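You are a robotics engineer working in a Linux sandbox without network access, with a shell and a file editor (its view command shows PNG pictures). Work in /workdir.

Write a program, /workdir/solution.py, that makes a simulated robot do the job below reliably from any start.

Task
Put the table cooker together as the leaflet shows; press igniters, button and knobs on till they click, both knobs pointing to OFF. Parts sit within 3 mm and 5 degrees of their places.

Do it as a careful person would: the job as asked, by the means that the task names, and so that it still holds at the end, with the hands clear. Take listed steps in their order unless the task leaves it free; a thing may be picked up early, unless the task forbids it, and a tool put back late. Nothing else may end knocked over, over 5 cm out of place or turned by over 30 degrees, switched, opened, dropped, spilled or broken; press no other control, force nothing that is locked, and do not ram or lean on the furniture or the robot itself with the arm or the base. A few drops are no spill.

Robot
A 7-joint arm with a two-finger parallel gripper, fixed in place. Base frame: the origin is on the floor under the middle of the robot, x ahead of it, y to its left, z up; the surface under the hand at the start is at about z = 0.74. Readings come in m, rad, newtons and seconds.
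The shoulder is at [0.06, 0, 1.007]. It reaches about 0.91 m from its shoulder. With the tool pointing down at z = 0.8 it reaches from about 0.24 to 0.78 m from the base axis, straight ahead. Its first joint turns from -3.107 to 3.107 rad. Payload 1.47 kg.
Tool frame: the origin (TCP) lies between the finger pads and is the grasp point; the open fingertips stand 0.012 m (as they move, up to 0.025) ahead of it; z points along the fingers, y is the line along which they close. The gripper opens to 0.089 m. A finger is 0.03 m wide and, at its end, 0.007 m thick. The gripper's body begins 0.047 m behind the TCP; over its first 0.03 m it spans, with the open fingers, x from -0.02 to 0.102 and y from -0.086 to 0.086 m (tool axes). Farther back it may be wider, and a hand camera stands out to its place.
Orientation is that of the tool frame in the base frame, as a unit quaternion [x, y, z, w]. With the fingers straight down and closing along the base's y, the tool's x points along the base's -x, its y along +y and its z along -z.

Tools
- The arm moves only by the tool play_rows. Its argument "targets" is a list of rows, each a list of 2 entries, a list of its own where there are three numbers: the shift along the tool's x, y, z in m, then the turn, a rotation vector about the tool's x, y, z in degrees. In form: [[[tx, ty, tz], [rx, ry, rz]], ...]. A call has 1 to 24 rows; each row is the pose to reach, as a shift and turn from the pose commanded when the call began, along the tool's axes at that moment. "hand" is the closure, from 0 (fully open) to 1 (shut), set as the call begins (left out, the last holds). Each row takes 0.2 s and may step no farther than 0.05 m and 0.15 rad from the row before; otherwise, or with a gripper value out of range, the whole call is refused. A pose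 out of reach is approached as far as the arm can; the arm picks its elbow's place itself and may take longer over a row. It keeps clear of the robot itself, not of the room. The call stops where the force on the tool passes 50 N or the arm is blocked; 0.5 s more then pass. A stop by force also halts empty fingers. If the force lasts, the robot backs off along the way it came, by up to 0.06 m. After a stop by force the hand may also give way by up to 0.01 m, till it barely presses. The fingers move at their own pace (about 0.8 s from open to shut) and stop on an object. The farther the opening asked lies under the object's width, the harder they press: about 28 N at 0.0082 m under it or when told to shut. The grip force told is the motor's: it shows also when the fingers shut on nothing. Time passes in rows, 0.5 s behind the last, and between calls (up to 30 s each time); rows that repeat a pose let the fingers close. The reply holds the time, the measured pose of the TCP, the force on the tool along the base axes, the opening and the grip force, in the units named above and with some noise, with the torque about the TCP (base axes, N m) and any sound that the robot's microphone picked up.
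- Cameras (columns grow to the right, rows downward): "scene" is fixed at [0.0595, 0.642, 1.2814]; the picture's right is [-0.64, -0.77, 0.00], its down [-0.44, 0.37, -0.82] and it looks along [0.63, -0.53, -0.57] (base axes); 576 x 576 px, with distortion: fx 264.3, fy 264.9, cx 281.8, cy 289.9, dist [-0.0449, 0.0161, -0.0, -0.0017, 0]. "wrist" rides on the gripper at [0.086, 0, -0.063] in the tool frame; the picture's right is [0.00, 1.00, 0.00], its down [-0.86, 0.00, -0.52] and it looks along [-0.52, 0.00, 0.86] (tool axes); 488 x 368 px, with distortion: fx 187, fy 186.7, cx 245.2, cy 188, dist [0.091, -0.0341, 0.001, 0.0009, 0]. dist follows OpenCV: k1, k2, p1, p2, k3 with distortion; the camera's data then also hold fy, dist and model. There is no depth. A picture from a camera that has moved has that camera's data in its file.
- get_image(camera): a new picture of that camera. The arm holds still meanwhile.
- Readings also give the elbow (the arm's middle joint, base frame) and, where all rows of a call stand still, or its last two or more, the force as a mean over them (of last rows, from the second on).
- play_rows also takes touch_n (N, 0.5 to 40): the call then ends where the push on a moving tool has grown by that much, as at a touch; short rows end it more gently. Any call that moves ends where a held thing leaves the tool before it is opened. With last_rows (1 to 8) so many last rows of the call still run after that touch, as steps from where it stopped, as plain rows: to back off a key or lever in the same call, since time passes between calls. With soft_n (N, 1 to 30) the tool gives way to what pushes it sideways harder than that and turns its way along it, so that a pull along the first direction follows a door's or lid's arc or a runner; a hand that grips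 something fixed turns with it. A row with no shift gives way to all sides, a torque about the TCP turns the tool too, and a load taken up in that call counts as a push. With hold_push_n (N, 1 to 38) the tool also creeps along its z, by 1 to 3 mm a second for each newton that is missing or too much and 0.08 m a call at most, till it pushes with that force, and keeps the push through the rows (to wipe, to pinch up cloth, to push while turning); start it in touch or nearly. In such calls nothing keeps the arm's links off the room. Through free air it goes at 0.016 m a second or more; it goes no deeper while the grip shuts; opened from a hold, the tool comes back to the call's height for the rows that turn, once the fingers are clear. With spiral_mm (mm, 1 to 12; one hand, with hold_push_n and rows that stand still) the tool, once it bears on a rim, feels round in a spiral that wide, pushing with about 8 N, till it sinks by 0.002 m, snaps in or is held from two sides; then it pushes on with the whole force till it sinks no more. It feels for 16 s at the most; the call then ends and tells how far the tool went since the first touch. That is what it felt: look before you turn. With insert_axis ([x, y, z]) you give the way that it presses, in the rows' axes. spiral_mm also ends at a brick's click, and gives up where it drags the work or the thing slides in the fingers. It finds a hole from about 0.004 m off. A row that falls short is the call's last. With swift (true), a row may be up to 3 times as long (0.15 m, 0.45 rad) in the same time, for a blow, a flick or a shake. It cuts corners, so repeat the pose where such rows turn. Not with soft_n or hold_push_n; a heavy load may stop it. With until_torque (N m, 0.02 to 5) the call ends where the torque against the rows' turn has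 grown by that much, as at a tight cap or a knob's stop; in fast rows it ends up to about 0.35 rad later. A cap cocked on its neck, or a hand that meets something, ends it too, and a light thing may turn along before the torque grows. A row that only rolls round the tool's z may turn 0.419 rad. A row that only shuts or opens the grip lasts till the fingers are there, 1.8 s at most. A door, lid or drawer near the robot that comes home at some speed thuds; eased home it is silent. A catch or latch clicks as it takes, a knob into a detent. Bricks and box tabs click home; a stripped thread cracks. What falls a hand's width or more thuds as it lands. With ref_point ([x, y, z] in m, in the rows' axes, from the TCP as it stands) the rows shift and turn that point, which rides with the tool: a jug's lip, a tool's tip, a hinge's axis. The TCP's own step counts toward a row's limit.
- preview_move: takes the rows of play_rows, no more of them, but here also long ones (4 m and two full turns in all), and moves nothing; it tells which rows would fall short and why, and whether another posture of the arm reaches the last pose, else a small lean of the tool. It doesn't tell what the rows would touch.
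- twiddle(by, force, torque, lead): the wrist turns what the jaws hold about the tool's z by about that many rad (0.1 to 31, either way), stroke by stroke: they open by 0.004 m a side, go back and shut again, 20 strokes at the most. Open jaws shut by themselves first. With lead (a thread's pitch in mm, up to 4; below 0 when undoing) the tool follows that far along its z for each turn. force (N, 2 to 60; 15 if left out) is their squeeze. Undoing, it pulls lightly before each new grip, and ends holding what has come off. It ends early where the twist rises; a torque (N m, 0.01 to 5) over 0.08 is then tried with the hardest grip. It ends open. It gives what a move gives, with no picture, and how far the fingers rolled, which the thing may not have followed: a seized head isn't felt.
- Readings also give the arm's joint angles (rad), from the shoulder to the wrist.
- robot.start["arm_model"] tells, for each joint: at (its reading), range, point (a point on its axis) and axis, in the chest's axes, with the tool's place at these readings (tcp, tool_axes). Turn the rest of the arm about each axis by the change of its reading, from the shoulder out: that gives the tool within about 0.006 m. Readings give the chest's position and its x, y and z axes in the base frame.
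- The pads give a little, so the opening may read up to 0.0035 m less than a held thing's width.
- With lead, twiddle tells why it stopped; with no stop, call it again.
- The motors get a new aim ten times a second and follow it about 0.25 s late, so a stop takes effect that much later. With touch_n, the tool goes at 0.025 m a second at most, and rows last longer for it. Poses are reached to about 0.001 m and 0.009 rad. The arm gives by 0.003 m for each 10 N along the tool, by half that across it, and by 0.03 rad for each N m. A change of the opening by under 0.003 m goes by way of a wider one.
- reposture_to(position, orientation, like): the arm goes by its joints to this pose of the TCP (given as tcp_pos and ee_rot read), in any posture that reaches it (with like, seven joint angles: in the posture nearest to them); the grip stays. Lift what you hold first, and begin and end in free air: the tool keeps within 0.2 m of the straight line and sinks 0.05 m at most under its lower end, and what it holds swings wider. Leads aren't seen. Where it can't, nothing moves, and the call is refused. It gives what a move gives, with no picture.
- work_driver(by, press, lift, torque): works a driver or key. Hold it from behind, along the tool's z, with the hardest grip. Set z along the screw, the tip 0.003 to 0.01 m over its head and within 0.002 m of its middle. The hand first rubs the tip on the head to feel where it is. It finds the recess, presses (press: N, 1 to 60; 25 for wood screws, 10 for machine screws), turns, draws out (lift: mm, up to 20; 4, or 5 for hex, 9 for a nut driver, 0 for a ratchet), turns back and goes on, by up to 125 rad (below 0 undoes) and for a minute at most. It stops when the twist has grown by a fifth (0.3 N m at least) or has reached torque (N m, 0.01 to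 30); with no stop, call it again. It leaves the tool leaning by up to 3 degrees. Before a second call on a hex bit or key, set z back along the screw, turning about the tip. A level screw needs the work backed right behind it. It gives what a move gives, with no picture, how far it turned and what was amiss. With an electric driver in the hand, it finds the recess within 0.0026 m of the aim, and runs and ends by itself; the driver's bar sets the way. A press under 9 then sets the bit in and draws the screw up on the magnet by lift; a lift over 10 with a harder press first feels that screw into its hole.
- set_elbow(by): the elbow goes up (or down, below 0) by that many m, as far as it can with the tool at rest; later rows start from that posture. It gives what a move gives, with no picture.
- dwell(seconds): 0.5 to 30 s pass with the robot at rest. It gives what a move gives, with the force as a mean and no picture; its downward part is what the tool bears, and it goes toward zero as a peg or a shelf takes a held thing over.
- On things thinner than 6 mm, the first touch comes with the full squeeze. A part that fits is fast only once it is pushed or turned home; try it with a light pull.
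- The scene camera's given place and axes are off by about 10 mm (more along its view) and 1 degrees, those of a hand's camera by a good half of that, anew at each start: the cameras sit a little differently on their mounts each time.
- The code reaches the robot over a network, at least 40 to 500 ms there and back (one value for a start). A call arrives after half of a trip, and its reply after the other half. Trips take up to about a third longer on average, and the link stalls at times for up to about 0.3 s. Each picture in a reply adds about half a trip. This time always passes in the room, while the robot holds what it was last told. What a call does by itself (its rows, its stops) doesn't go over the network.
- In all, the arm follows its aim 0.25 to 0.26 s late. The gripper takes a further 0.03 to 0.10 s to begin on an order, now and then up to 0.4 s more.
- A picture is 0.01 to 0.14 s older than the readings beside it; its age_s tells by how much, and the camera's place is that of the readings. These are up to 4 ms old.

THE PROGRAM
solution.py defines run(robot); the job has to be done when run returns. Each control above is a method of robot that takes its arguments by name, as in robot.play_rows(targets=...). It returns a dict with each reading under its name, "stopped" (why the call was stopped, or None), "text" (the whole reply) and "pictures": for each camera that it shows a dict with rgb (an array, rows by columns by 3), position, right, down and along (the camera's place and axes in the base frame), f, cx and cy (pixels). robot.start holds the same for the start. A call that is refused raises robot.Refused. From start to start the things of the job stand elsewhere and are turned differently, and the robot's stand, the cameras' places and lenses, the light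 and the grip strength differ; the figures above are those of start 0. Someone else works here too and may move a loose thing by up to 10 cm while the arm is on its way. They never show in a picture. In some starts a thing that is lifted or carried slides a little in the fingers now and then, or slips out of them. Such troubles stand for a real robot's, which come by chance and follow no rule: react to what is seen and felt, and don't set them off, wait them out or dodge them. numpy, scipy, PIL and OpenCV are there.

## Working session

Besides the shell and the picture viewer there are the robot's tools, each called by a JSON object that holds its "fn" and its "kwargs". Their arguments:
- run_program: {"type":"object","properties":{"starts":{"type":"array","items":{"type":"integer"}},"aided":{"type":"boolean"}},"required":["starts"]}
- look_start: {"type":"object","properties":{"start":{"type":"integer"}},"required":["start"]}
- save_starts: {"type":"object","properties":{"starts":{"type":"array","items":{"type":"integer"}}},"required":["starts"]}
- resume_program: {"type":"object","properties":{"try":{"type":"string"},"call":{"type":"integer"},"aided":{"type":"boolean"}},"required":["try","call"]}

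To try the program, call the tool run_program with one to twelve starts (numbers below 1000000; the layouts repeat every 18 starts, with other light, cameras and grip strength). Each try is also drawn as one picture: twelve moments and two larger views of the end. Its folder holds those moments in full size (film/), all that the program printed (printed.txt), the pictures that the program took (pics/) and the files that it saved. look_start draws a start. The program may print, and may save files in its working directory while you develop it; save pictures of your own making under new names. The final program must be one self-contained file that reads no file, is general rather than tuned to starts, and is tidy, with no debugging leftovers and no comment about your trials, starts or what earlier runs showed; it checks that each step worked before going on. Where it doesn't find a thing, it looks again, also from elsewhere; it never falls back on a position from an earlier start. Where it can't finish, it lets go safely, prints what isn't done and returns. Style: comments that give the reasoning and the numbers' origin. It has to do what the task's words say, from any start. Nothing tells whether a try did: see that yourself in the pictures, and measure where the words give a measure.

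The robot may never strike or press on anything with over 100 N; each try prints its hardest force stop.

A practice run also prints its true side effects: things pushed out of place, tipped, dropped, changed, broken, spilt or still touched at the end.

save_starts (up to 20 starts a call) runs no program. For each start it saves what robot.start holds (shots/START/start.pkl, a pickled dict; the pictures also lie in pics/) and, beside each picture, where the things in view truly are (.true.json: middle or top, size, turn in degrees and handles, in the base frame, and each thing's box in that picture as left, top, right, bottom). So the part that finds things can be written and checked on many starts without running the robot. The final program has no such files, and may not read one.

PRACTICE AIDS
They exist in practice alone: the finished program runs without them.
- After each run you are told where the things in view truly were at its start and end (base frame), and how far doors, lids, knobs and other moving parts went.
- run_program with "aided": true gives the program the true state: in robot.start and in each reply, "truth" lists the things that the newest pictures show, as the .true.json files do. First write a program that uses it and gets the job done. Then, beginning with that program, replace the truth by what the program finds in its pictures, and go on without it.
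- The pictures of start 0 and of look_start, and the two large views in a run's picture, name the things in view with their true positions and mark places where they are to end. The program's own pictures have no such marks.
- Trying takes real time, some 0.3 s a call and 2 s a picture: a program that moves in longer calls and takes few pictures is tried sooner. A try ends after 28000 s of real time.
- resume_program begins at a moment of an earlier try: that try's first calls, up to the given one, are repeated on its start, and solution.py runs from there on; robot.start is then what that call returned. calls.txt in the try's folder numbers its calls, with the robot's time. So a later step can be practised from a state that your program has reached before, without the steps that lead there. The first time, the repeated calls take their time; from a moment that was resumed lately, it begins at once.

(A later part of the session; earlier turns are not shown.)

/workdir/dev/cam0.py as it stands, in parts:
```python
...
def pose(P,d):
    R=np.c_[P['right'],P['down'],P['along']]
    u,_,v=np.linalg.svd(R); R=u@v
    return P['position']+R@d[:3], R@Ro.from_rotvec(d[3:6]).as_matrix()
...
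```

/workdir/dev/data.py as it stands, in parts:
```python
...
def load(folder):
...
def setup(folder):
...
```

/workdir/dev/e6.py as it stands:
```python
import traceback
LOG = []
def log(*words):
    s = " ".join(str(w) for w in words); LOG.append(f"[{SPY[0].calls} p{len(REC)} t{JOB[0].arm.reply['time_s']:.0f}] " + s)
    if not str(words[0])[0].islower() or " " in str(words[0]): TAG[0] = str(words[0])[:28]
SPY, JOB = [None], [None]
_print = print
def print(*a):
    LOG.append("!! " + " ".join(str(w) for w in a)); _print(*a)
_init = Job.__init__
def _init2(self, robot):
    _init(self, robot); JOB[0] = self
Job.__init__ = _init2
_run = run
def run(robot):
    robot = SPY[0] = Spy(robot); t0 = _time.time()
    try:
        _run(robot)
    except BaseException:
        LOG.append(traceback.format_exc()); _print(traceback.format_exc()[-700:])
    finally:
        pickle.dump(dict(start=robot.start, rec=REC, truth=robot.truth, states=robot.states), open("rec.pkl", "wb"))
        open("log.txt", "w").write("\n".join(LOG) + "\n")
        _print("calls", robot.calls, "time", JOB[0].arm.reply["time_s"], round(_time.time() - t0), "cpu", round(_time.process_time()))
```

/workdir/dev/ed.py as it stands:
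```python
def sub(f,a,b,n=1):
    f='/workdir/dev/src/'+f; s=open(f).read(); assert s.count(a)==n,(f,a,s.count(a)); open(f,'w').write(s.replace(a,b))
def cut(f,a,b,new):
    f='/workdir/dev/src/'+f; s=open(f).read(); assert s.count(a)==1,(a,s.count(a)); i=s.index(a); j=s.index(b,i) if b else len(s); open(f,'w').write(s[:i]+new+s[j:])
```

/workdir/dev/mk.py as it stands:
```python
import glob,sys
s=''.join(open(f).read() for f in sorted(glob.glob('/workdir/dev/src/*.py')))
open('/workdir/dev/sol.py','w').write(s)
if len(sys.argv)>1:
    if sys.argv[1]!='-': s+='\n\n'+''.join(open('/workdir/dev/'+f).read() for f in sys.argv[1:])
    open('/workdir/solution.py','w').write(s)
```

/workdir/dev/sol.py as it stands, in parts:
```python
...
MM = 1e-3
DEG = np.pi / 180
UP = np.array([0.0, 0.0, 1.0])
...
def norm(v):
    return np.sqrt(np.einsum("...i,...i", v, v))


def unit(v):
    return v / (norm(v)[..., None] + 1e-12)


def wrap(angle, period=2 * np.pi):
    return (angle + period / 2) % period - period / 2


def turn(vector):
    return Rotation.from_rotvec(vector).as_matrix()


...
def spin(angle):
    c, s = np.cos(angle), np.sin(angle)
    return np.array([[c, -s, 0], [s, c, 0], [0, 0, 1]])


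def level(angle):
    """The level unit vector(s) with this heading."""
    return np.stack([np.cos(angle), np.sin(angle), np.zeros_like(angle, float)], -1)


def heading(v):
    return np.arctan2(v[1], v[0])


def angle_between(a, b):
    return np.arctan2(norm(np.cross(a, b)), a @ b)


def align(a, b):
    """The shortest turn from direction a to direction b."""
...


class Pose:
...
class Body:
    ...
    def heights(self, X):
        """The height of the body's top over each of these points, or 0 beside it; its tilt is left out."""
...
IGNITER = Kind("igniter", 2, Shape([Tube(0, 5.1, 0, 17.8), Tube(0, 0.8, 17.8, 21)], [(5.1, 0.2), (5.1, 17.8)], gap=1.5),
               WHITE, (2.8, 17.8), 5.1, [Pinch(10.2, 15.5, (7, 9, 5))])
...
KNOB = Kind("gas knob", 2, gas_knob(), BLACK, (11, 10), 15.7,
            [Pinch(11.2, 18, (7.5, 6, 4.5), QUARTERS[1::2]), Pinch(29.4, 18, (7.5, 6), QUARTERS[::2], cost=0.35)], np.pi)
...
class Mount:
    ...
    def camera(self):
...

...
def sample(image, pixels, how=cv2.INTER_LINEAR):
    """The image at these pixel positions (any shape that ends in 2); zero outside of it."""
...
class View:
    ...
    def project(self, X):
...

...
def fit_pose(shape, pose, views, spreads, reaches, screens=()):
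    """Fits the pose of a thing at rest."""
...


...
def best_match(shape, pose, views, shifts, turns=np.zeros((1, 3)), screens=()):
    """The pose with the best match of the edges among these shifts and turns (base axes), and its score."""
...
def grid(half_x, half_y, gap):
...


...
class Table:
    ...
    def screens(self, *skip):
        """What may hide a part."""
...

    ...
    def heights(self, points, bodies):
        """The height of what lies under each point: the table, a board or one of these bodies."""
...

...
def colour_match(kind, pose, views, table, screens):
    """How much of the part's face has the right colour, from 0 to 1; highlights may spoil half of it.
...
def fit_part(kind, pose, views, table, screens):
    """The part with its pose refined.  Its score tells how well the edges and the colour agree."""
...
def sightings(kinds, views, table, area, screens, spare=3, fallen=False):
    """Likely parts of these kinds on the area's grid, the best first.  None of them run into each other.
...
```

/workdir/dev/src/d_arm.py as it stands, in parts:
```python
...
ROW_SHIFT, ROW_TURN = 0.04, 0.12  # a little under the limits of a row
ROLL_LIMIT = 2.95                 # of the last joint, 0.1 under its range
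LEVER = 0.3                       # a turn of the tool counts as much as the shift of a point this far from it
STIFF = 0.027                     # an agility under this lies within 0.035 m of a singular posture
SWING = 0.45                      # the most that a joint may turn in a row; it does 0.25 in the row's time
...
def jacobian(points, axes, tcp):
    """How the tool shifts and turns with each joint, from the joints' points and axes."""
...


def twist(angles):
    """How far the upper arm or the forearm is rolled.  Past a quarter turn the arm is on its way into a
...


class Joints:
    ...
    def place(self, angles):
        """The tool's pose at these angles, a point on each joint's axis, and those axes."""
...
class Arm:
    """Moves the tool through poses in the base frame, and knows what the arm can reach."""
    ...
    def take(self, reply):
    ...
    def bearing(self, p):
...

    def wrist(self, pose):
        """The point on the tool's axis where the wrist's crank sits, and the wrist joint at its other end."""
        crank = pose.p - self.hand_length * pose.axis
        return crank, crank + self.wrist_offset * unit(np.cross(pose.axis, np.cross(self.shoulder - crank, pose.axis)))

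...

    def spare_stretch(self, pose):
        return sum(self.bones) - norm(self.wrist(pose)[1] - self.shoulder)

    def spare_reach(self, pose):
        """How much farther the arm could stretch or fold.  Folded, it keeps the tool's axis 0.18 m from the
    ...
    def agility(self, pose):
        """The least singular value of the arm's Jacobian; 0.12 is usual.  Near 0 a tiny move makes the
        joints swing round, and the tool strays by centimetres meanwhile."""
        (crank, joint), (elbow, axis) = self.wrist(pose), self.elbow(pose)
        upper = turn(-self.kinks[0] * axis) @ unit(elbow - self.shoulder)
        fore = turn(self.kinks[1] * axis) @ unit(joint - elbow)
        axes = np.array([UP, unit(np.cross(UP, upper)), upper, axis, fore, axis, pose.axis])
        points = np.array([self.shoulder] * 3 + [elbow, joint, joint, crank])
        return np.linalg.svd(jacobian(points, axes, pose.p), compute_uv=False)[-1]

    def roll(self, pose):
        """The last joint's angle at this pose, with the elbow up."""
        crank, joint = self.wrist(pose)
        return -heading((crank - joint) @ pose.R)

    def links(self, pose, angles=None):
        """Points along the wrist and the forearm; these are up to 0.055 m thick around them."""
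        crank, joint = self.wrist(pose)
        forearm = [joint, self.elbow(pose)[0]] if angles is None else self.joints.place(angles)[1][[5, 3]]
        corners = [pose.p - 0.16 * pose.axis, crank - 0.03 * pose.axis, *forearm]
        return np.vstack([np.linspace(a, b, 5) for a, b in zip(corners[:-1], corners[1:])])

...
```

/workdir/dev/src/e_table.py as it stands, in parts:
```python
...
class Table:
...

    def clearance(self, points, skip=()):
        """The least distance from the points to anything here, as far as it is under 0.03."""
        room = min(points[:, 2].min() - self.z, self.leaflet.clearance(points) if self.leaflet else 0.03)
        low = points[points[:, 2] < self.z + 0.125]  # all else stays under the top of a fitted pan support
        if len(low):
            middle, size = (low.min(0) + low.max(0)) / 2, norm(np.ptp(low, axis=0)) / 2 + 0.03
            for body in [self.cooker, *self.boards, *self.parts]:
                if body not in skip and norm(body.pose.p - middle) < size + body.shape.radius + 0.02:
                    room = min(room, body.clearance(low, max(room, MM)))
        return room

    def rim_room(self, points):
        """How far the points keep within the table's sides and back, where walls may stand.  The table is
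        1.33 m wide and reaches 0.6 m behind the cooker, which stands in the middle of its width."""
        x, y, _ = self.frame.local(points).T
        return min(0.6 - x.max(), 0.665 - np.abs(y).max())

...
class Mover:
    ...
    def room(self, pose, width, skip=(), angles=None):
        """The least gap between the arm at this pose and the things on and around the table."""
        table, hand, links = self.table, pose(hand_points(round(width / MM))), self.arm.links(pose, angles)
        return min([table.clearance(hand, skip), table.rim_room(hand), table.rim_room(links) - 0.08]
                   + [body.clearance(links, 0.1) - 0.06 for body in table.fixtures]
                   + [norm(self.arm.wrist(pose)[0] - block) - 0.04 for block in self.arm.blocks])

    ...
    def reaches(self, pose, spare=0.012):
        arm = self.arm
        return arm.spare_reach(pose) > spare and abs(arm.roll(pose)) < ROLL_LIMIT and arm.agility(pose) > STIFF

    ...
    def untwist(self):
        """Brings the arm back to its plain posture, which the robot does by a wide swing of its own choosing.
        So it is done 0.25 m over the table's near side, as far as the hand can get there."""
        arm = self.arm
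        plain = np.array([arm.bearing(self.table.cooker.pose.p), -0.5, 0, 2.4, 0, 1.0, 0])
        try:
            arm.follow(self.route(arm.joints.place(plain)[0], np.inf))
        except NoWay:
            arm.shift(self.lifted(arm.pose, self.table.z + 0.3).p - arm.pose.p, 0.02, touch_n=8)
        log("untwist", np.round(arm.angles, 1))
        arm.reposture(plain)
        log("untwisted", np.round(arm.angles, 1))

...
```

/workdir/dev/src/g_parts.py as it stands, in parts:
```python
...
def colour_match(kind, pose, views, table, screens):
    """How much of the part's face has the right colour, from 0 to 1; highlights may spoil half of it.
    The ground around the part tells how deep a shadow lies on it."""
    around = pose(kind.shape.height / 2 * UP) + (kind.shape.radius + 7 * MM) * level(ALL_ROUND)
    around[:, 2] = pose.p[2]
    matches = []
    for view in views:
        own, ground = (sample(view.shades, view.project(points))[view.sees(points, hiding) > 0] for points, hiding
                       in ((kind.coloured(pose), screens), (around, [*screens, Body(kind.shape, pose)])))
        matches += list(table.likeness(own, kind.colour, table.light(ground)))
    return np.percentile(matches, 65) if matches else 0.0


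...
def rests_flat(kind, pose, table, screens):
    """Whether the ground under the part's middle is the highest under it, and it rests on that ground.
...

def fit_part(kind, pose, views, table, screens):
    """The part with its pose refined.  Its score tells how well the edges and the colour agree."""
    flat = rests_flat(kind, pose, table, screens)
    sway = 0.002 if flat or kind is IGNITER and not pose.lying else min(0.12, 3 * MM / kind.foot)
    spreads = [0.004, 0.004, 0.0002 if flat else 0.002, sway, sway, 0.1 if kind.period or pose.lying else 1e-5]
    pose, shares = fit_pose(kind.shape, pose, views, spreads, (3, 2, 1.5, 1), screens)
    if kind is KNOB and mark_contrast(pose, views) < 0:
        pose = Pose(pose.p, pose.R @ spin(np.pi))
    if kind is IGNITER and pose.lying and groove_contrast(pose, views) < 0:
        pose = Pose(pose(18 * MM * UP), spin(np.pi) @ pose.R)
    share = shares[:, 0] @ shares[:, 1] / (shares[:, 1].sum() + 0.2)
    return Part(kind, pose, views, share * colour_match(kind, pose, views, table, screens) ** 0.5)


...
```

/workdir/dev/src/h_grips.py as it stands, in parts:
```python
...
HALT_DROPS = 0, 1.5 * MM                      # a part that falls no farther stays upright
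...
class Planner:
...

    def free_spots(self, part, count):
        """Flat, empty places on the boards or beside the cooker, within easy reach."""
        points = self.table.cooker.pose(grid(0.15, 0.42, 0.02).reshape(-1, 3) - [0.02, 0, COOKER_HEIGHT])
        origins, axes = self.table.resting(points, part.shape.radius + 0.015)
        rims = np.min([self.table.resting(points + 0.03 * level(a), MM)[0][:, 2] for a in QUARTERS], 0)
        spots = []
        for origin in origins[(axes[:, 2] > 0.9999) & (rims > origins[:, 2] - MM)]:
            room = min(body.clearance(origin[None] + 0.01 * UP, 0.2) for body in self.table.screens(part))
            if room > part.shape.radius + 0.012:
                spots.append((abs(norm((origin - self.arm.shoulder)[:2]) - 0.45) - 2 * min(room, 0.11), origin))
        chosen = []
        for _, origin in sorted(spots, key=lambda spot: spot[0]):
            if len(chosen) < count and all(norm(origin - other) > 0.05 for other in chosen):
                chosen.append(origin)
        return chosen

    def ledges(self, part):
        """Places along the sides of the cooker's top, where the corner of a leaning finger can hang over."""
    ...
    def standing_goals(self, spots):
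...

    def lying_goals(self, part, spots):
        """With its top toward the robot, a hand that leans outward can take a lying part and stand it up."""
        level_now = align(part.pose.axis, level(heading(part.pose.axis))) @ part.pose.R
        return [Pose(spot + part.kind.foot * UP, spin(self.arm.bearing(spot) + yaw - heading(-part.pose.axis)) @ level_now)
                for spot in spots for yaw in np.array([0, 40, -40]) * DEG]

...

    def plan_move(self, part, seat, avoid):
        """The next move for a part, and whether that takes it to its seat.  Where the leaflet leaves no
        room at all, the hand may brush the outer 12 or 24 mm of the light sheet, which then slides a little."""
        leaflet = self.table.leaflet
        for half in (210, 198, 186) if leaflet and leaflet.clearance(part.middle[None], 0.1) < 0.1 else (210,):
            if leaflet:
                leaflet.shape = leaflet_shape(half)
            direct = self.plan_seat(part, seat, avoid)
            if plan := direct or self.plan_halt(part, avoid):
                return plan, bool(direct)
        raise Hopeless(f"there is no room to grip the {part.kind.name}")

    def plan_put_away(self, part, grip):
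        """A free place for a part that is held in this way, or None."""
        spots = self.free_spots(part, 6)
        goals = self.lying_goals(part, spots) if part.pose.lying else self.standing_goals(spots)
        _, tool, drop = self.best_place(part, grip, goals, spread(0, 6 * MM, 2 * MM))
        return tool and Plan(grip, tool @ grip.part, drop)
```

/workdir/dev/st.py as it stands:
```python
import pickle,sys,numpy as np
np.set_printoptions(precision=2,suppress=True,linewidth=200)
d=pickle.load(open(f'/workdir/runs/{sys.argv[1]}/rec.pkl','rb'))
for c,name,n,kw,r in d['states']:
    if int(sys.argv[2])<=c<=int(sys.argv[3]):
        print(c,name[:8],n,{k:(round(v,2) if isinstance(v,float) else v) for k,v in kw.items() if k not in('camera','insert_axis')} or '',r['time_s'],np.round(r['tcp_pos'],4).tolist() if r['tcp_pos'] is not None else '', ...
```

```bash
cd /workdir/dev; export OMP_NUM_THREADS=1 OPENBLAS_NUM_THREADS=1; cat > /tmp/p1.py <<'E'
from ed import *
cut('d_arm.py','    def wrist(self, pose):','    def spare_stretch(','''    # For choosing among thousands of poses, the arm is taken to lie in one plane with the tool, elbow up.

    def wrist(self, pose):
        """The point on the tool's axis where the wrist's crank sits, and the wrist joint at its other end.
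        That points to the shoulder, and so downward once the tool leans outward."""
        crank = pose.p - self.hand_length * pose.axis
        inward = np.cross(pose.axis, np.cross(self.shoulder - 0.15 * UP - crank, pose.axis))
        return crank, crank + self.wrist_offset * unit(inward)

    def arm_plane(self, pose):
        """The axis that the elbow bends about, its place, and the axes of the upper arm and the forearm."""
        (crank, joint), (upper, fore) = self.wrist(pose), self.bones
        line, axis = joint - self.shoulder, np.cross(pose.axis, joint - crank)
        axis = unit(np.cross(line, np.cross(axis, line)))
        rise = np.arccos(np.clip((upper ** 2 + line @ line - fore ** 2) / (2 * upper * norm(line)), -1, 1))
        lift, *kinks = turn(np.outer([-rise, -self.kinks[0], self.kinks[1]], axis))
        elbow = self.shoulder + upper * lift @ unit(line)
        return axis, elbow, kinks[0] @ unit(elbow - self.shoulder), kinks[1] @ unit(joint - elbow)

''')
sub('d_arm.py','''        (crank, joint), (elbow, axis) = self.wrist(pose), self.elbow(pose)
        upper = turn(-self.kinks[0] * axis) @ unit(elbow - self.shoulder)
        fore = turn(self.kinks[1] * axis) @ unit(joint - elbow)
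''','''        (crank, joint), (axis, elbow, upper, fore) = self.wrist(pose), self.arm_plane(pose)
''')
sub('d_arm.py','''    def roll(self, pose):
        """The last joint's angle at this pose, with the elbow up."""''','''    def bend(self, pose):
        """The wrist joint's angle."""
        axis, _, _, fore = self.arm_plane(pose)
        return np.arctan2(np.cross(fore, pose.axis) @ axis, fore @ pose.axis)

    def roll(self, pose):
        """The last joint's angle."""''')
sub('d_arm.py','self.elbow(pose)[0]]','self.arm_plane(pose)[1]]')
sub('d_arm.py','''ROLL_LIMIT = 2.95                 # of the last joint, 0.1 under its range
''','''ROLL_LIMIT = 2.95                 # of the last joint, 0.1 under its range
BEND_LIMIT = -1.35                # of the wrist joint, 0.3 short of its end
''')
sub('e_table.py','''        return arm.spare_reach(pose) > spare and abs(arm.roll(pose)) < ROLL_LIMIT and arm.agility(pose) > STIFF''',
'''        return (arm.spare_reach(pose) > spare and abs(arm.roll(pose)) < ROLL_LIMIT
                and arm.bend(pose) > BEND_LIMIT and arm.agility(pose) > STIFF)''')
cut('e_table.py','    def clearance(self, points, skip=()):','    def rim_room(','''    def clearance(self, points, skip=(), enough=0.03):
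        """The least distance from the points to anything here, as far as it is under enough."""
        room = min(points[:, 2].min() - self.z, self.leaflet.clearance(points, enough) if self.leaflet else enough)
        low = points[points[:, 2] < self.z + 0.095 + enough]  # all else stays under the top of a fitted pan support
        if len(low):
            middle, size = (low.min(0) + low.max(0)) / 2, norm(np.ptp(low, axis=0)) / 2 + enough
            for body in [self.cooker, *self.boards, *self.parts]:
                if body not in skip and norm(body.pose.p - middle) < size + body.shape.radius + 0.02:
                    room = min(room, body.clearance(low, max(room, MM)))
        return room

''')
sub('e_table.py','''        return min([table.clearance(hand, skip), table.rim_room(hand), table.rim_room(links) - 0.08]
                   + [body.clearance(links, 0.1) - 0.06 for body in table.fixtures]
                   + [norm(self.arm.wrist(pose)[0] - block) - 0.04 for block in self.arm.blocks])''',
'''        return min(table.clearance(hand, skip), table.clearance(links, skip, 0.09) - 0.06,
                   table.rim_room(hand), table.rim_room(links) - 0.08,
                   *(norm(self.arm.wrist(pose)[0] - block) - 0.04 for block in self.arm.blocks))''')
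sub('e_table.py','-0.5, 0, 2.4, 0, 1.0, 0])','-0.5, 0, 2.4, 0, 1.24, 0])')
sub('h_grips.py','''    def free_spots(self, part, count):
        """Flat, empty places on the boards or beside the cooker, within easy reach."""''','''    def free_spots(self, part, count, reach=0.45):
        """Flat, empty places on the boards or beside the cooker, about so far from the shoulder."""''')
sub('h_grips.py','[:2]) - 0.45) - 2 * min','[:2]) - reach) - 2 * min')
cut('h_grips.py','    def lying_goals(','    def plan_move(','''    def lying_goals(self, part):
        """With its top toward the robot, a hand that leans outward can take a lying part and stand it up.
        The wrist needs room for that, so the places lie farther out."""
        level_now = align(part.pose.axis, level(heading(part.pose.axis))) @ part.pose.R
        return [Pose(spot + part.kind.foot * UP, spin(self.arm.bearing(spot) + yaw - heading(-part.pose.axis)) @ level_now)
                for spot in self.free_spots(part, 4, 0.6) for yaw in np.array([0, 40, -40]) * DEG]

    def plan_halt(self, part, avoid=()):
        """A move to a free place from where the part can be gripped better: stood up if that can be done."""
        spots = self.free_spots(part, 4) + (self.ledges(part) if part.pose.lying else [])
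        plan = self.plan(part, self.standing_goals(spots), HALT_DROPS, avoid)
        return self.plan(part, self.lying_goals(part), HALT_DROPS, avoid) if part.pose.lying and not plan else plan

''')
sub('h_grips.py','''        spots = self.free_spots(part, 6)
        goals = self.lying_goals(part, spots) if part.pose.lying else self.standing_goals(spots)
''','''        goals = self.lying_goals(part) if part.pose.lying else self.standing_goals(self.free_spots(part, 6))
''')
E
PYTHONPATH=. python3 /tmp/p1.py; python3 mk.py; cat > k4.py <<'E'
from data import *
np.set_printoptions(precision=2,suppress=True,linewidth=200)
E=[]
for run in glob.glob('/workdir/runs/013_start*')+glob.glob('/workdir/runs/015*'):
    d=pickle.load(open(run+'/rec.pkl','rb'))
    class Rb: start=d['start']
    arm=Arm(Rb)
    for c,name,n,kw,r in d['states'][::3]:
        if r['joint angles'] is None: continue
        arm.take(r); q=arm.angles; p=arm.pose
        if twist(q)>1.2: continue
        T,P,A=arm.joints.place(q)
        E.append((angle_between(p.axis,-UP)/DEG,q[5],arm.bend(p)-q[5],wrap(arm.roll(p)-q[6]),norm(arm.wrist(p)[1]-P[5])*1000,arm.agility(p),np.linalg.svd(jacobian(P,A,T.p))[1][-1],norm(T.p-p.p)*1000))
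E=np.array(E)
for lo,hi in((0,3),(3,20),(20,40),(40,70)):
    e=E[(E[:,0]>=lo)&(E[:,0]<hi)]; print(lo,hi,len(e)); print(np.percentile(e[:,1:],[5,50,95],axis=0))
E
python3 k4.py; cat t13.py
```

```text
0 3 250
[[ 0.47 -0.05 -0.24  0.52  0.07  0.07  0.25]
 [ 0.77 -0.   -0.    4.17  0.12  0.12  0.59]
 [ 1.28  0.    0.14 20.59  0.15  0.15  1.18]]
3 20 152
[[ 0.4  -0.12 -0.47  1.25  0.05  0.06  0.23]
 [ 0.89 -0.01 -0.05 10.88  0.11  0.11  0.55]
 [ 1.27  0.    0.29 36.82  0.15  0.15  1.2 ]]
20 40 53
[[ 0.42 -0.24 -0.68  3.38  0.06  0.06  0.24]
 [ 0.73 -0.03 -0.15 16.88  0.11  0.11  0.53]
 [ 1.41 -0.    0.55 58.23  0.15  0.15  0.9 ]]
40 70 16
[[-1.5  -0.06 -0.45  1.9   0.04  0.04  0.39]
 [ 0.22 -0.01 -0.09 17.89  0.1   0.09  0.7 ]
 [ 1.06  0.02  0.53 39.59  0.13  0.13  1.03]]
from data import *
import sys
for s,pos in ((6,(0.507,0.292)),(11,(0.525,0.69))):
  f=runs()[s]; d,mount,views,table,T=setup(f)
  class Rb: start=d['start']
  job=Job(Rb); job.arm.mount=mount; job.table.__dict__.update(table.__dict__); table=job.table
  K={k.name:k for k in KINDS}
  table.parts=[]
  for x in T:
    if x['name'] in K and x['tilt']<50:
        k=K[x['name']]; o,a=table.resting(np.array([x['centre']]),k.foot); table.parts.append(Part(k,Pose(o[0],align(UP,a[0])@spin((x['yaw']+90)*DEG))))
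  t=time.time(); F=[]
  for yaw in (90,-90):
    R=spin(yaw*DEG)@turn([0,np.pi/2,0]); part=Part(IGNITER,Pose(np.array([*pos,table.z+5.1*MM])-R[:,2]*0.0105,R)); table.parts.append(part)
    for step in range(3):
        t=time.time()
        try: plan,direct=job.planner.plan_move(part,job.seats[0],())
        except Hopeless as e: print(e,time.time()-t); break
        print(yaw,direct,'lean',round(angle_between((part.pose@plan.grip.tool).axis,-UP)/DEG),round(angle_between((plan.goal@plan.grip.tool).axis,-UP)/DEG),'spot',np.round(plan.grip.spot[2]/MM,1),np.round(plan.grip.part(plan.grip.spot)/MM,1),'goal',np.round(table.cooker.pose.local(plan.goal.p)/MM),round(plan.goal.tilt/DEG),plan.drop,round(time.time()-t))
        if direct: break
        part.pose=plan.goal
    table.parts.remove(part)
```

```bash
cd /workdir/dev; export OMP_NUM_THREADS=1 OPENBLAS_NUM_THREADS=1; timeout 500 python3 t13.py & grep -v "^\[.*\] short" ../runs/013_start29/log.txt | head -40 | cut -c1-220; cat sheet.py; wait
```

```text
[36 p18 t96] fallen [([0.636, -0.068, 0.758], 0, -12, np.float64(0.59))]
[36 p18 t96] left igniter direct R 0.64 tilt 0 lean 0 0 roll -0.1 0.6 [0.491 0.319 0.786]
[38 p19 t105] hover [ 0.1  0.1 -0. ] 0 0.59 0.67 3
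[43 p19 t112] grip 10.5 10.2 [ 0.3 -0.3 -0.3] [-0.2, 0.2, 0.9]
[47 p20 t119] in hand [0.64 0.51] [-0.5  0.1  0.1] [-0.3 -1.2 -0. ] 0.6
[47 p20 t119] cooker [ 0.7 -0.3  0. ] [[0.81 0.5 ]]
[52 p20 t124] over [-0.4 -0.3 -0. ] [-0.1 -0.  -0.2]
[53 p20 t126] touch 8.4 drop 0.0 False
[54 p20 t129] spiral [ 0.6 -0.3 -0.3] True stopped in row 4: it sank and bears again, or is held from t
[58 p21 t132] seated [ 0.5 -0.6  0. ] [ 0.  0. -0.] [0.9 0.9] 
!! No loose igniter is known; looking over the table again.
[83 p33 t197] fallen [([0.723, -0.196, 0.765], 90, -109, np.float64(0.29))]
[89 p36 t217] fallen [([0.691, -0.112, 0.773], 28, 150, np.float64(0.27))]
[96 p39 t236] fallen [([0.525, 0.688, 0.75], 96, 90, np.float64(0.58))]
[96 p39 t236] right igniter halt R 0.86 tilt 96 lean 48 54 roll -1.0 -2.5 [ 0.55  -0.105  0.753]
[98 p40 t246] hover [ 0.3  1.1 -2.7] 91 0.58 0.47 3
[102 p40 t252] grip 9.8 10.2 [-0.2 -0.3 -0.4] [0.1, -0.5, 0.2]
[106 p40 t262] stop: stopped in row 19: the held thing left the tool; the commanded pose is now the measured one
!! right igniter: it slipped out of the fingers
[106 p40 t262] lost at [0.523 0.052 0.825] 0.0001
[114 p43 t275] fallen [([0.516, 0.091, 0.81], 0, -69, np.float64(0.3))]
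[121 p46 t298] fallen []
[129 p49 t321] fallen []
!! No loose igniter is known; looking over the table again.
[154 p61 t393] fallen []
[160 p64 t409] fallen []
[166 p67 t427] fallen []
[173 p70 t449] fallen [([0.431, 0.763, 0.752], 28, 150, np.float64(0.28))]
!! No loose igniter is known; looking over the table again.
[197 p82 t522] fallen []
[203 p85 t540] fallen []
[211 p88 t563] fallen []
[219 p91 t585] fallen []
!! No loose igniter is known; looking over the table again.
[244 p103 t656] fallen []
[250 p106 t672] fallen []
[257 p109 t689] fallen []
[263 p112 t705] fallen []
!! Stopping: no loose igniter is to be found
!! Not done: right igniter, left drip ring, right drip ring, large burner body, small burner body, large flame crown, small flame crown, large flame cap, small flame cap, left pan support, right pan support, left gas kno
import pickle, cv2, numpy as np, sys
P=pickle.load(open(sys.argv[1]+'/rec.pkl','rb'))['rec']
idx=eval(sys.argv[2]) if len(sys.argv)>2 else range(len(P))
idx=[i for i in idx if i<len(P)]
cols=int(sys.argv[3]) if len(sys.argv)>3 else 4
I=[]
for i in idx:
    im=(255*(P[i]['rgb'][...,::-1]/255.)**0.75).astype('u1').copy()
    if im.shape[0]!=368: im=cv2.resize(im,(368,368)); im=np.pad(im,((0,0),(0,120),(0,0)))
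    cv2.putText(im,f"{i} {P[i].get('tag','')}",(5,20),0,0.6,(255,0,255),2); I.append(im)
while len(I)%cols: I.append(0*I[0])
cv2.imwrite('/workdir/view/a.png',np.vstack([np.hstack(I[r:r+cols]) for r in range(0,len(I),cols)]))
90 False lean 10 10 spot 8.5 [ 8.  -0.  22.2] goal [  10. -280.  -47.] 90 0 8
90 False lean 48 42 spot 14.0 [-12.3   0.   22.2] goal [ -80. -159.    0.] 0 0.0015 15
90 True lean 0 0 spot 15.5 [ 0.   0.  17.9] goal [ -6.  85. -14.] 0 0 5
-90 False lean 56 34 spot 11.5 [-12.3  -0.   22.1] goal [ -80. -159.    0.] 0 0 20
-90 True lean 0 0 spot 15.5 [ 0.   0.  17.9] goal [ -6.  85. -14.] 0 0 6
90 False lean 48 48 spot 8.5 [-12.3  -0.   22.2] goal [-170.  220.  -55.] 90 0 4
90 False lean 0 0 spot 8.5 [-0.  -0.  21.1] goal [-110.  320.  -55.] 90 0 14
90 False lean 64 26 spot 8.5 [-12.3  -0.   21.7] goal [-80. 159.   0.] 0 0.0015 19
-90 False lean 56 34 spot 11.5 [-12.3  -0.   22.1] goal [-80. 159.   0.] 0 0 8
-90 True lean 0 0 spot 15.5 [ 0.   0.  17.9] goal [ -6.  85. -14.] 0 0 5
```

```bash
cd /workdir/dev; python3 - <<'E'
import pickle,cv2,numpy as np
P=pickle.load(open('/workdir/runs/013_start29/rec.pkl','rb'))['rec']
I=[cv2.resize(P[i]['rgb'][40:300,110:380,::-1],None,fx=1.7,fy=1.7,interpolation=cv2.INTER_CUBIC) for i in (40,41,42,36,37,39)]
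I=[(255*(i/255.)**0.7).astype('u1') for i in I]
cv2.imwrite('/workdir/view/a.png',np.vstack([np.hstack(I[:3]),np.hstack(I[3:])]))
E
```

```text
(no output)
```

View /workdir/view/a.png

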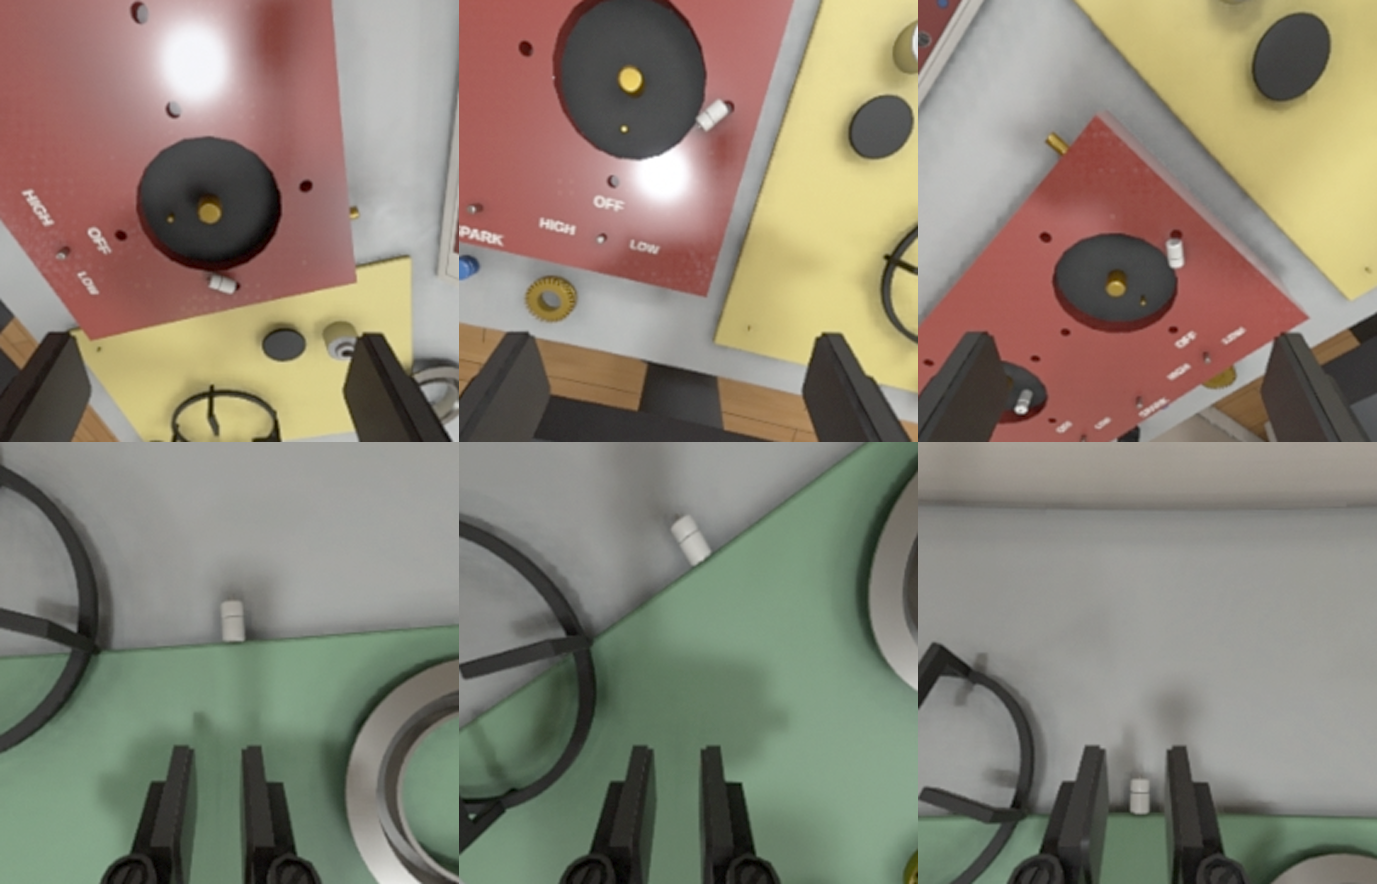

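```bash
cd /workdir/dev; export OMP_NUM_THREADS=1 OPENBLAS_NUM_THREADS=1; cat > k5.py <<'E'
from data import *
np.set_printoptions(precision=3,suppress=True,linewidth=200)
d,mount,views,table,T=setup('/workdir/runs/013_start29')
V=views[40:43]; kind=IGNITER; screens=table.screens()
for yaw in range(0,360,30):
    R=spin(yaw*DEG)@turn([0,np.pi/2,0]); pose=Pose(np.array([0.511,0.096,0.805])-R[:,2]*0.0105,R)
    pose,sc=best_match(kind.shape,pose,V,grid(4*MM,4*MM,MM),screens=screens)
    p=fit_part(kind,pose,V,table,screens); print(yaw,round(sc,2),p.middle,round(p.pose.tilt/DEG),round(heading(p.pose.axis)/DEG),round(p.score,2),round(colour_match(kind,p.pose,V,table,screens),2))
print(table.grey,[sample(v.shades,v.project(p.middle[None]))[0]-table.grey for v in V])
point=np.array([0.523,0.09,0.81]); area=point+grid(0.1,0.1,2.5*MM); t=time.time()
for p in sightings([kind],V,table,area,screens,8,fallen=True): print(p.middle,round(p.pose.tilt/DEG),round(heading(p.pose.axis)/DEG),round(p.score,2))
print(time.time()-t)
E
python3 k5.py
```

```text
0 0.23 [0.512 0.098 0.805] 90 180 0.05 0.06
30 0.05 [0.51  0.088 0.805] 90 -149 0.15 0.79
60 0.05 [0.512 0.101 0.805] 90 59 0.05 0.05
90 0.13 [0.517 0.095 0.805] 90 87 0.13 0.33
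120 0.3 [0.511 0.096 0.805] 90 135 0.11 0.05
150 0.62 [0.511 0.095 0.805] 90 145 0.14 0.05
180 0.23 [0.512 0.098 0.805] 90 178 0.05 0.05
210 0.04 [0.512 0.102 0.805] 90 30 0.03 0.06
240 0.14 [0.512 0.101 0.805] 90 60 0.06 0.05
270 0.09 [0.516 0.097 0.805] 90 91 0.01 0.01
300 0.3 [0.511 0.096 0.805] 90 135 0.11 0.05
330 0.63 [0.511 0.095 0.805] 90 145 0.14 0.05
[ 4.957 -0.008  0.018] [array([-0.063,  0.039,  0.029], dtype=float32), array([0.362, 0.019, 0.008], dtype=float32), array([0.327, 0.018, 0.023], dtype=float32)]
[0.516 0.091 0.81 ] 0 -100 0.29
9.929100513458252
```

```bash
cd /workdir/dev; export OMP_NUM_THREADS=1 OPENBLAS_NUM_THREADS=1; cat > /tmp/p1.py <<'E'
from ed import *
sub('g_parts.py','''    The ground around the part tells how deep a shadow lies on it."""''','''    The table around the part tells how deep a shadow lies on it."""''')
sub('g_parts.py','''    around[:, 2] = pose.p[2]
''','''    around[:, 2] = table.heights(around, []) + MM
''')
cut('g_parts.py','def fit_part(','    if kind is KNOB and mark_contrast','''def laid_flat(kind, pose, table, screens):
    """A lying part's pose, made level and let down to the ground under its middle."""
    middle = pose(kind.shape.height / 2 * UP)
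    middle[2] = table.heights(middle[None], screens)[0] + kind.shape.radius
    R = align(pose.axis, level(heading(pose.axis))) @ pose.R
    return Pose(middle - kind.shape.height / 2 * R[:, 2], R)


def fit_part(kind, pose, views, table, screens):
    """The part with its pose refined.  Its score tells how well the edges and the colour agree."""
    def refine(pose):
        flat = rests_flat(kind, pose, table, screens)
        sway = 0.002 if flat or kind is IGNITER and not pose.lying else min(0.12, 3 * MM / kind.foot)
        spreads = [0.004, 0.004, 0.0002 if flat else 0.002, sway, sway, 0.1 if kind.period or pose.lying else 1e-5]
        return fit_pose(kind.shape, pose, views, spreads, (3, 2, 1.5, 1), screens)

    pose, shares = refine(pose)
    if pose.lying and not rests_flat(kind, pose, table, screens):
        flat = refine(laid_flat(kind, pose, table, screens))
        pose, shares = flat if flat[1][:, 0].mean() > shares[:, 0].mean() - 0.05 else (pose, shares)
''')
E
PYTHONPATH=. python3 /tmp/p1.py; python3 mk.py; cat >> k5.py <<'E'
V=views[36:39]; area=np.array([0.525,0.69,0.75])+grid(0.018,0.018,1.5*MM)
for p in sightings([kind],V,table,area,screens,8,fallen=True): print(p.middle,round(p.pose.tilt/DEG),round(heading(p.pose.axis)/DEG),round(p.score,2))
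print([t for t in T if t['name']=='igniter'])
E
python3 k5.py | tail -9; python3 sheet.py ../runs/013_start32 "[33,34,35]" 3; python3 st.py 013_start32 130 140 | cut -c1-200
```

```text
240 0.14 [0.512 0.101 0.805] 90 60 0.23 0.91
270 0.09 [0.516 0.097 0.805] 90 91 0.11 0.89
300 0.3 [0.511 0.096 0.805] 90 135 0.53 0.98
330 0.63 [0.511 0.095 0.805] 90 145 0.66 0.98
[ 4.957 -0.008  0.018] [array([-0.063,  0.039,  0.029], dtype=float32), array([0.362, 0.019, 0.008], dtype=float32), array([0.327, 0.018, 0.023], dtype=float32)]
[0.511 0.096 0.805] 90 140 0.67
10.34767746925354
[0.525 0.69  0.742] 95 90 0.64
[{'name': 'igniter', 'centre': [0.525, 0.69, 0.745], 'size': [0.01, 0.01, 0.021], 'yaw': -5.0, 'tilt': 88, 'foot_top_z': [0.738, 0.752]}, {'name': 'igniter', 'centre': [0.637, -0.068, 0.758], 'size': [0.01, 0.01, 0.021], 'yaw': -95.0, 'tilt': 0, 'foot_top_z': [0.748, 0.769]}, {'name': 'igniter', 'centre': [0.636, -0.067, 0.773], 'size': [0.01, 0.01, 0.021], 'yaw': -95.0, 'tilt': 0, 'foot_top_z': [0.763, 0.784]}, {'name': 'igniter', 'centre': [0.635, -0.066, 0.813], 'size': [0.01, 0.01, 0.021], 'yaw': -95.0, 'tilt': 0, 'foot_top_z': [0.803, 0.824]}, {'name': 'igniter', 'centre': [0.493, 0.319, 0.826], 'size': [0.01, 0.01, 0.021], 'yaw': -95.0, 'tilt': 0, 'foot_top_z': [0.815, 0.836]}, {'name': 'igniter', 'centre': [0.491, 0.319, 0.811], 'size': [0.01, 0.01, 0.021], 'yaw': -95.0, 'tilt': 0, 'foot_top_z': [0.801, 0.822]}, {'name': 'igniter', 'centre': [0.491, 0.32, 0.805], 'size': [0.01, 0.01, 0.021], 'yaw': -95.0, 'tilt': 0, 'foot_top_z': [0.795, 0.816]}, {'name': 'igniter', 'centre': [0.491, 0.319, 0.797], 'size': [0.01, 0.01, 0.021], 'yaw': -96.0, 'tilt': 0, 'foot_top_z': [0.786, 0.807]}, {'name': 'igniter', 'centre': [0.525, 0.691, 0.759], 'size': [0.01, 0.01, 0.021], 'yaw':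 -3.0, 'tilt': 88, 'foot_top_z': [0.752, 0.766]}, {'name': 'igniter', 'centre': [0.525, 0.691, 0.799], 'size': [0.01, 0.01, 0.021], 'yaw': -3.0, 'tilt': 88, 'foot_top_z': [0.792, 0.806]}, {'name': 'igniter', 'centre': [0.511, 0.096, 0.805], 'size': [0.01, 0.01, 0.021], 'yaw': -127.0, 'tilt': 90, 'foot_top_z': [0.799, 0.811]}]
130 get_imag 0  None   None  
131 play_row 16 {'hand': 0.41} 239.8 [0.686, 0.3929, 0.8368] [ 0.47  0.97  0.29  1.06 -0.62  0.98  1.19] [0.1, 1.4, 0.6]  
132 get_imag 0  None   None  
133 play_row 2  241.2 [0.6812, 0.392, 0.8086] [ 0.47  0.99  0.28  1.1  -0.63  0.93  1.21] [0.5, -0.3, 0.0]  
134 play_row 1  241.9 [0.6827, 0.3923, 0.8099] [ 0.47  1.    0.28  1.08 -0.63  0.94  1.2 ] [-0.2, 0.4, 0.4]  
135 play_row 8 {'touch_n': 6} 244.1 [0.6821, 0.3915, 0.7815] [ 0.48  1.03  0.26  1.09 -0.64  0.89  1.22] [-0.8, -0.1, 0.6]  
136 play_row 1  244.8 [0.6837, 0.3922, 0.7806] [ 0.48  1.04  0.26  1.08 -0.64  0.89  1.22] [0.1, -0.3, 0.6]  
137 play_row 1  245.6 [0.682, 0.3928, 0.7802] [ 0.48  1.04  0.26  1.09 -0.64  0.89  1.22] [-0.6, -0.2, -0.5]  
138 play_row 1  246.4 [0.6822, 0.3927, 0.7804] [ 0.48  1.04  0.26  1.09 -0.64  0.89  1.22] [-0.7, 0.1, 1.0]  
139 play_row 1 {'hand': 1.0} 247.7 [0.6831, 0.3921, 0.7805] [ 0.48  1.04  0.26  1.08 -0.64  0.89  1.22] [-0.6, 0.4, 0.5]  
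140 play_row 1 {'hand': 0.41} 249.1 [0.683, 0.3921, 0.7805] [ 0.48  1.04  0.26  1.08 -0.64  0.89  1.22] [-0.4, 0.0, -0.5]  
```

View /workdir/view/a.png

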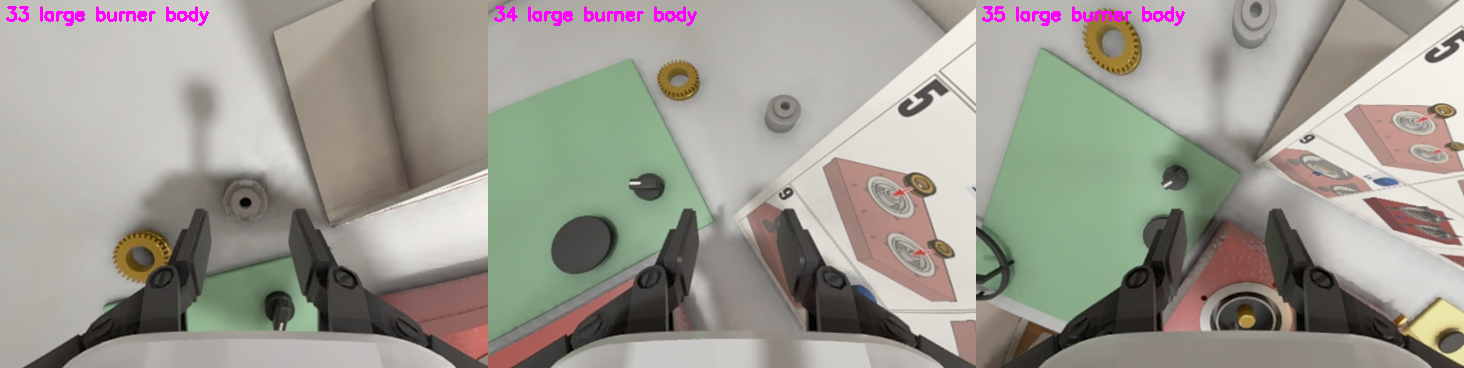

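```bash
cd /workdir/dev; export OMP_NUM_THREADS=1 OPENBLAS_NUM_THREADS=1; cat > k6.py <<'E'
from data import *
np.set_printoptions(precision=4,suppress=True,linewidth=200)
d,mount,views,table,T=setup('/workdir/runs/013_start29')
kind=IGNITER; screens=table.screens(); print(table.z)
for V in (views[36:39],views[36:40],views[39:40]):
  for z,tilt in ((0.745,90),(0.742,95),(0.75,96)):
    R=spin(90*DEG)@turn([0,tilt*DEG,0]); pose=Pose(np.array([0.525,0.69,z])-R[:,2]*0.0105,R)
    for sp in ([0.004,0.004,0.0002,0.002,0.002,0.1],[0.004,0.004,0.002,0.12,0.12,0.1]):
        p,sh=fit_pose(kind.shape,pose,V,sp,(3,2,1.5,1),screens); print(len(V),z,tilt,p(0.0105*UP),round(p.tilt/DEG),sh[:,0].round(2),rests_flat(kind,p,table,screens))
print([v.camera.p for v in views[36:40]])
E
python3 k6.py
```

```text
0.7398357914216187
3 0.745 90 [0.5252 0.6898 0.745 ] 90 [0.69 0.74 0.71] True
3 0.745 90 [0.5253 0.6901 0.7445] 85 [0.82 0.79 0.8 ] False
3 0.742 95 [0.5254 0.6904 0.742 ] 95 [0.65 0.71 0.64] False
3 0.742 95 [0.5254 0.6903 0.7435] 86 [0.86 0.76 0.82] False
3 0.75 96 [0.525  0.6883 0.75  ] 96 [0.69 0.59 0.64] False
3 0.75 96 [0.5251 0.6893 0.7487] 88 [0.55 0.56 0.57] False
4 0.745 90 [0.5253 0.6897 0.745 ] 90 [0.71 0.66 0.69 0.76] True
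4 0.745 90 [0.5253 0.69   0.7449] 85 [0.86 0.76 0.8  0.78] False
4 0.742 95 [0.5254 0.6903 0.742 ] 95 [0.63 0.67 0.62 0.43] False
4 0.742 95 [0.5253 0.6901 0.7441] 86 [0.88 0.79 0.82 0.8 ] False
4 0.75 96 [0.5251 0.6883 0.75  ] 96 [0.71 0.57 0.6  0.55] False
4 0.75 96 [0.5252 0.6897 0.7475] 87 [0.71 0.7  0.7  0.75] True
1 0.745 90 [0.5254 0.6895 0.745 ] 90 [0.74] True
1 0.745 90 [0.5254 0.6897 0.7458] 88 [0.78] True
1 0.742 95 [0.5253 0.6891 0.742 ] 95 [0.76] False
1 0.742 95 [0.5253 0.6891 0.7427] 95 [0.76] False
1 0.75 96 [0.5255 0.6892 0.75  ] 96 [0.78] False
1 0.75 96 [0.5255 0.6893 0.7501] 94 [0.75] False
[array([0.5219, 0.6573, 0.8965]), array([0.5104, 0.6686, 0.8987]), array([0.5074, 0.6629, 0.897 ]), array([0.5293, 0.691 , 0.9365])]
```

```bash
cd /workdir/dev; export OMP_NUM_THREADS=1 OPENBLAS_NUM_THREADS=1; cat > /tmp/p1.py <<'E'
from ed import *
sub('g_parts.py','''    if pose.lying and not rests_flat(kind, pose, table, screens):
        flat = refine(laid_flat(kind, pose, table, screens))
        pose, shares = flat if flat[1][:, 0].mean() > shares[:, 0].mean() - 0.05 else (pose, shares)
''','''    if pose.lying:  # the pads reach only 4 mm below its axis, and pictures may tell its height no better
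        flat = refine(laid_flat(kind, pose, table, screens))
        pose, shares = flat if flat[1][:, 0].mean() > shares[:, 0].mean() - 0.2 else (pose, shares)
''')
E
PYTHONPATH=. python3 /tmp/p1.py; python3 mk.py rec.py e6.py;  python3 k5.py | tail -4 | cut -c1-100; cat w2.py
```

```text
[0.511 0.095 0.805] 90 145 0.68
10.299912214279175
[0.525 0.69  0.742] 95 90 0.64
[{'name': 'igniter', 'centre': [0.525, 0.69, 0.745], 'size': [0.01, 0.01, 0.021], 'yaw': -5.0, 'tilt
from data import *
import sys
for run in sorted(glob.glob(sys.argv[1])):
    d=pickle.load(open(run+'/rec.pkl','rb'))
    if not d['truth']: continue
    ck=[t for n,T in d['truth'] for t in T if t['name']=='table cooker'][-1]
    R=spin((ck['yaw']+90)*DEG); C=Pose(np.array([*ck['centre'][:2],0.8])-R@[0.007,0,0],R)
    out=[]
    for s in leaflet_steps():
        p=(C@s.pose).p
        c=[t for n,T in d['truth'][-12:] for t in T if t['name']==s.kind.name and norm((np.array(t['centre'])-p)[:2])<0.02]
        out.append('%.1f'%(norm((np.array(c[-1]['centre'])-p)[:2])/MM) if c else ' - ')
    print(run[-12:],' '.join(out))
```

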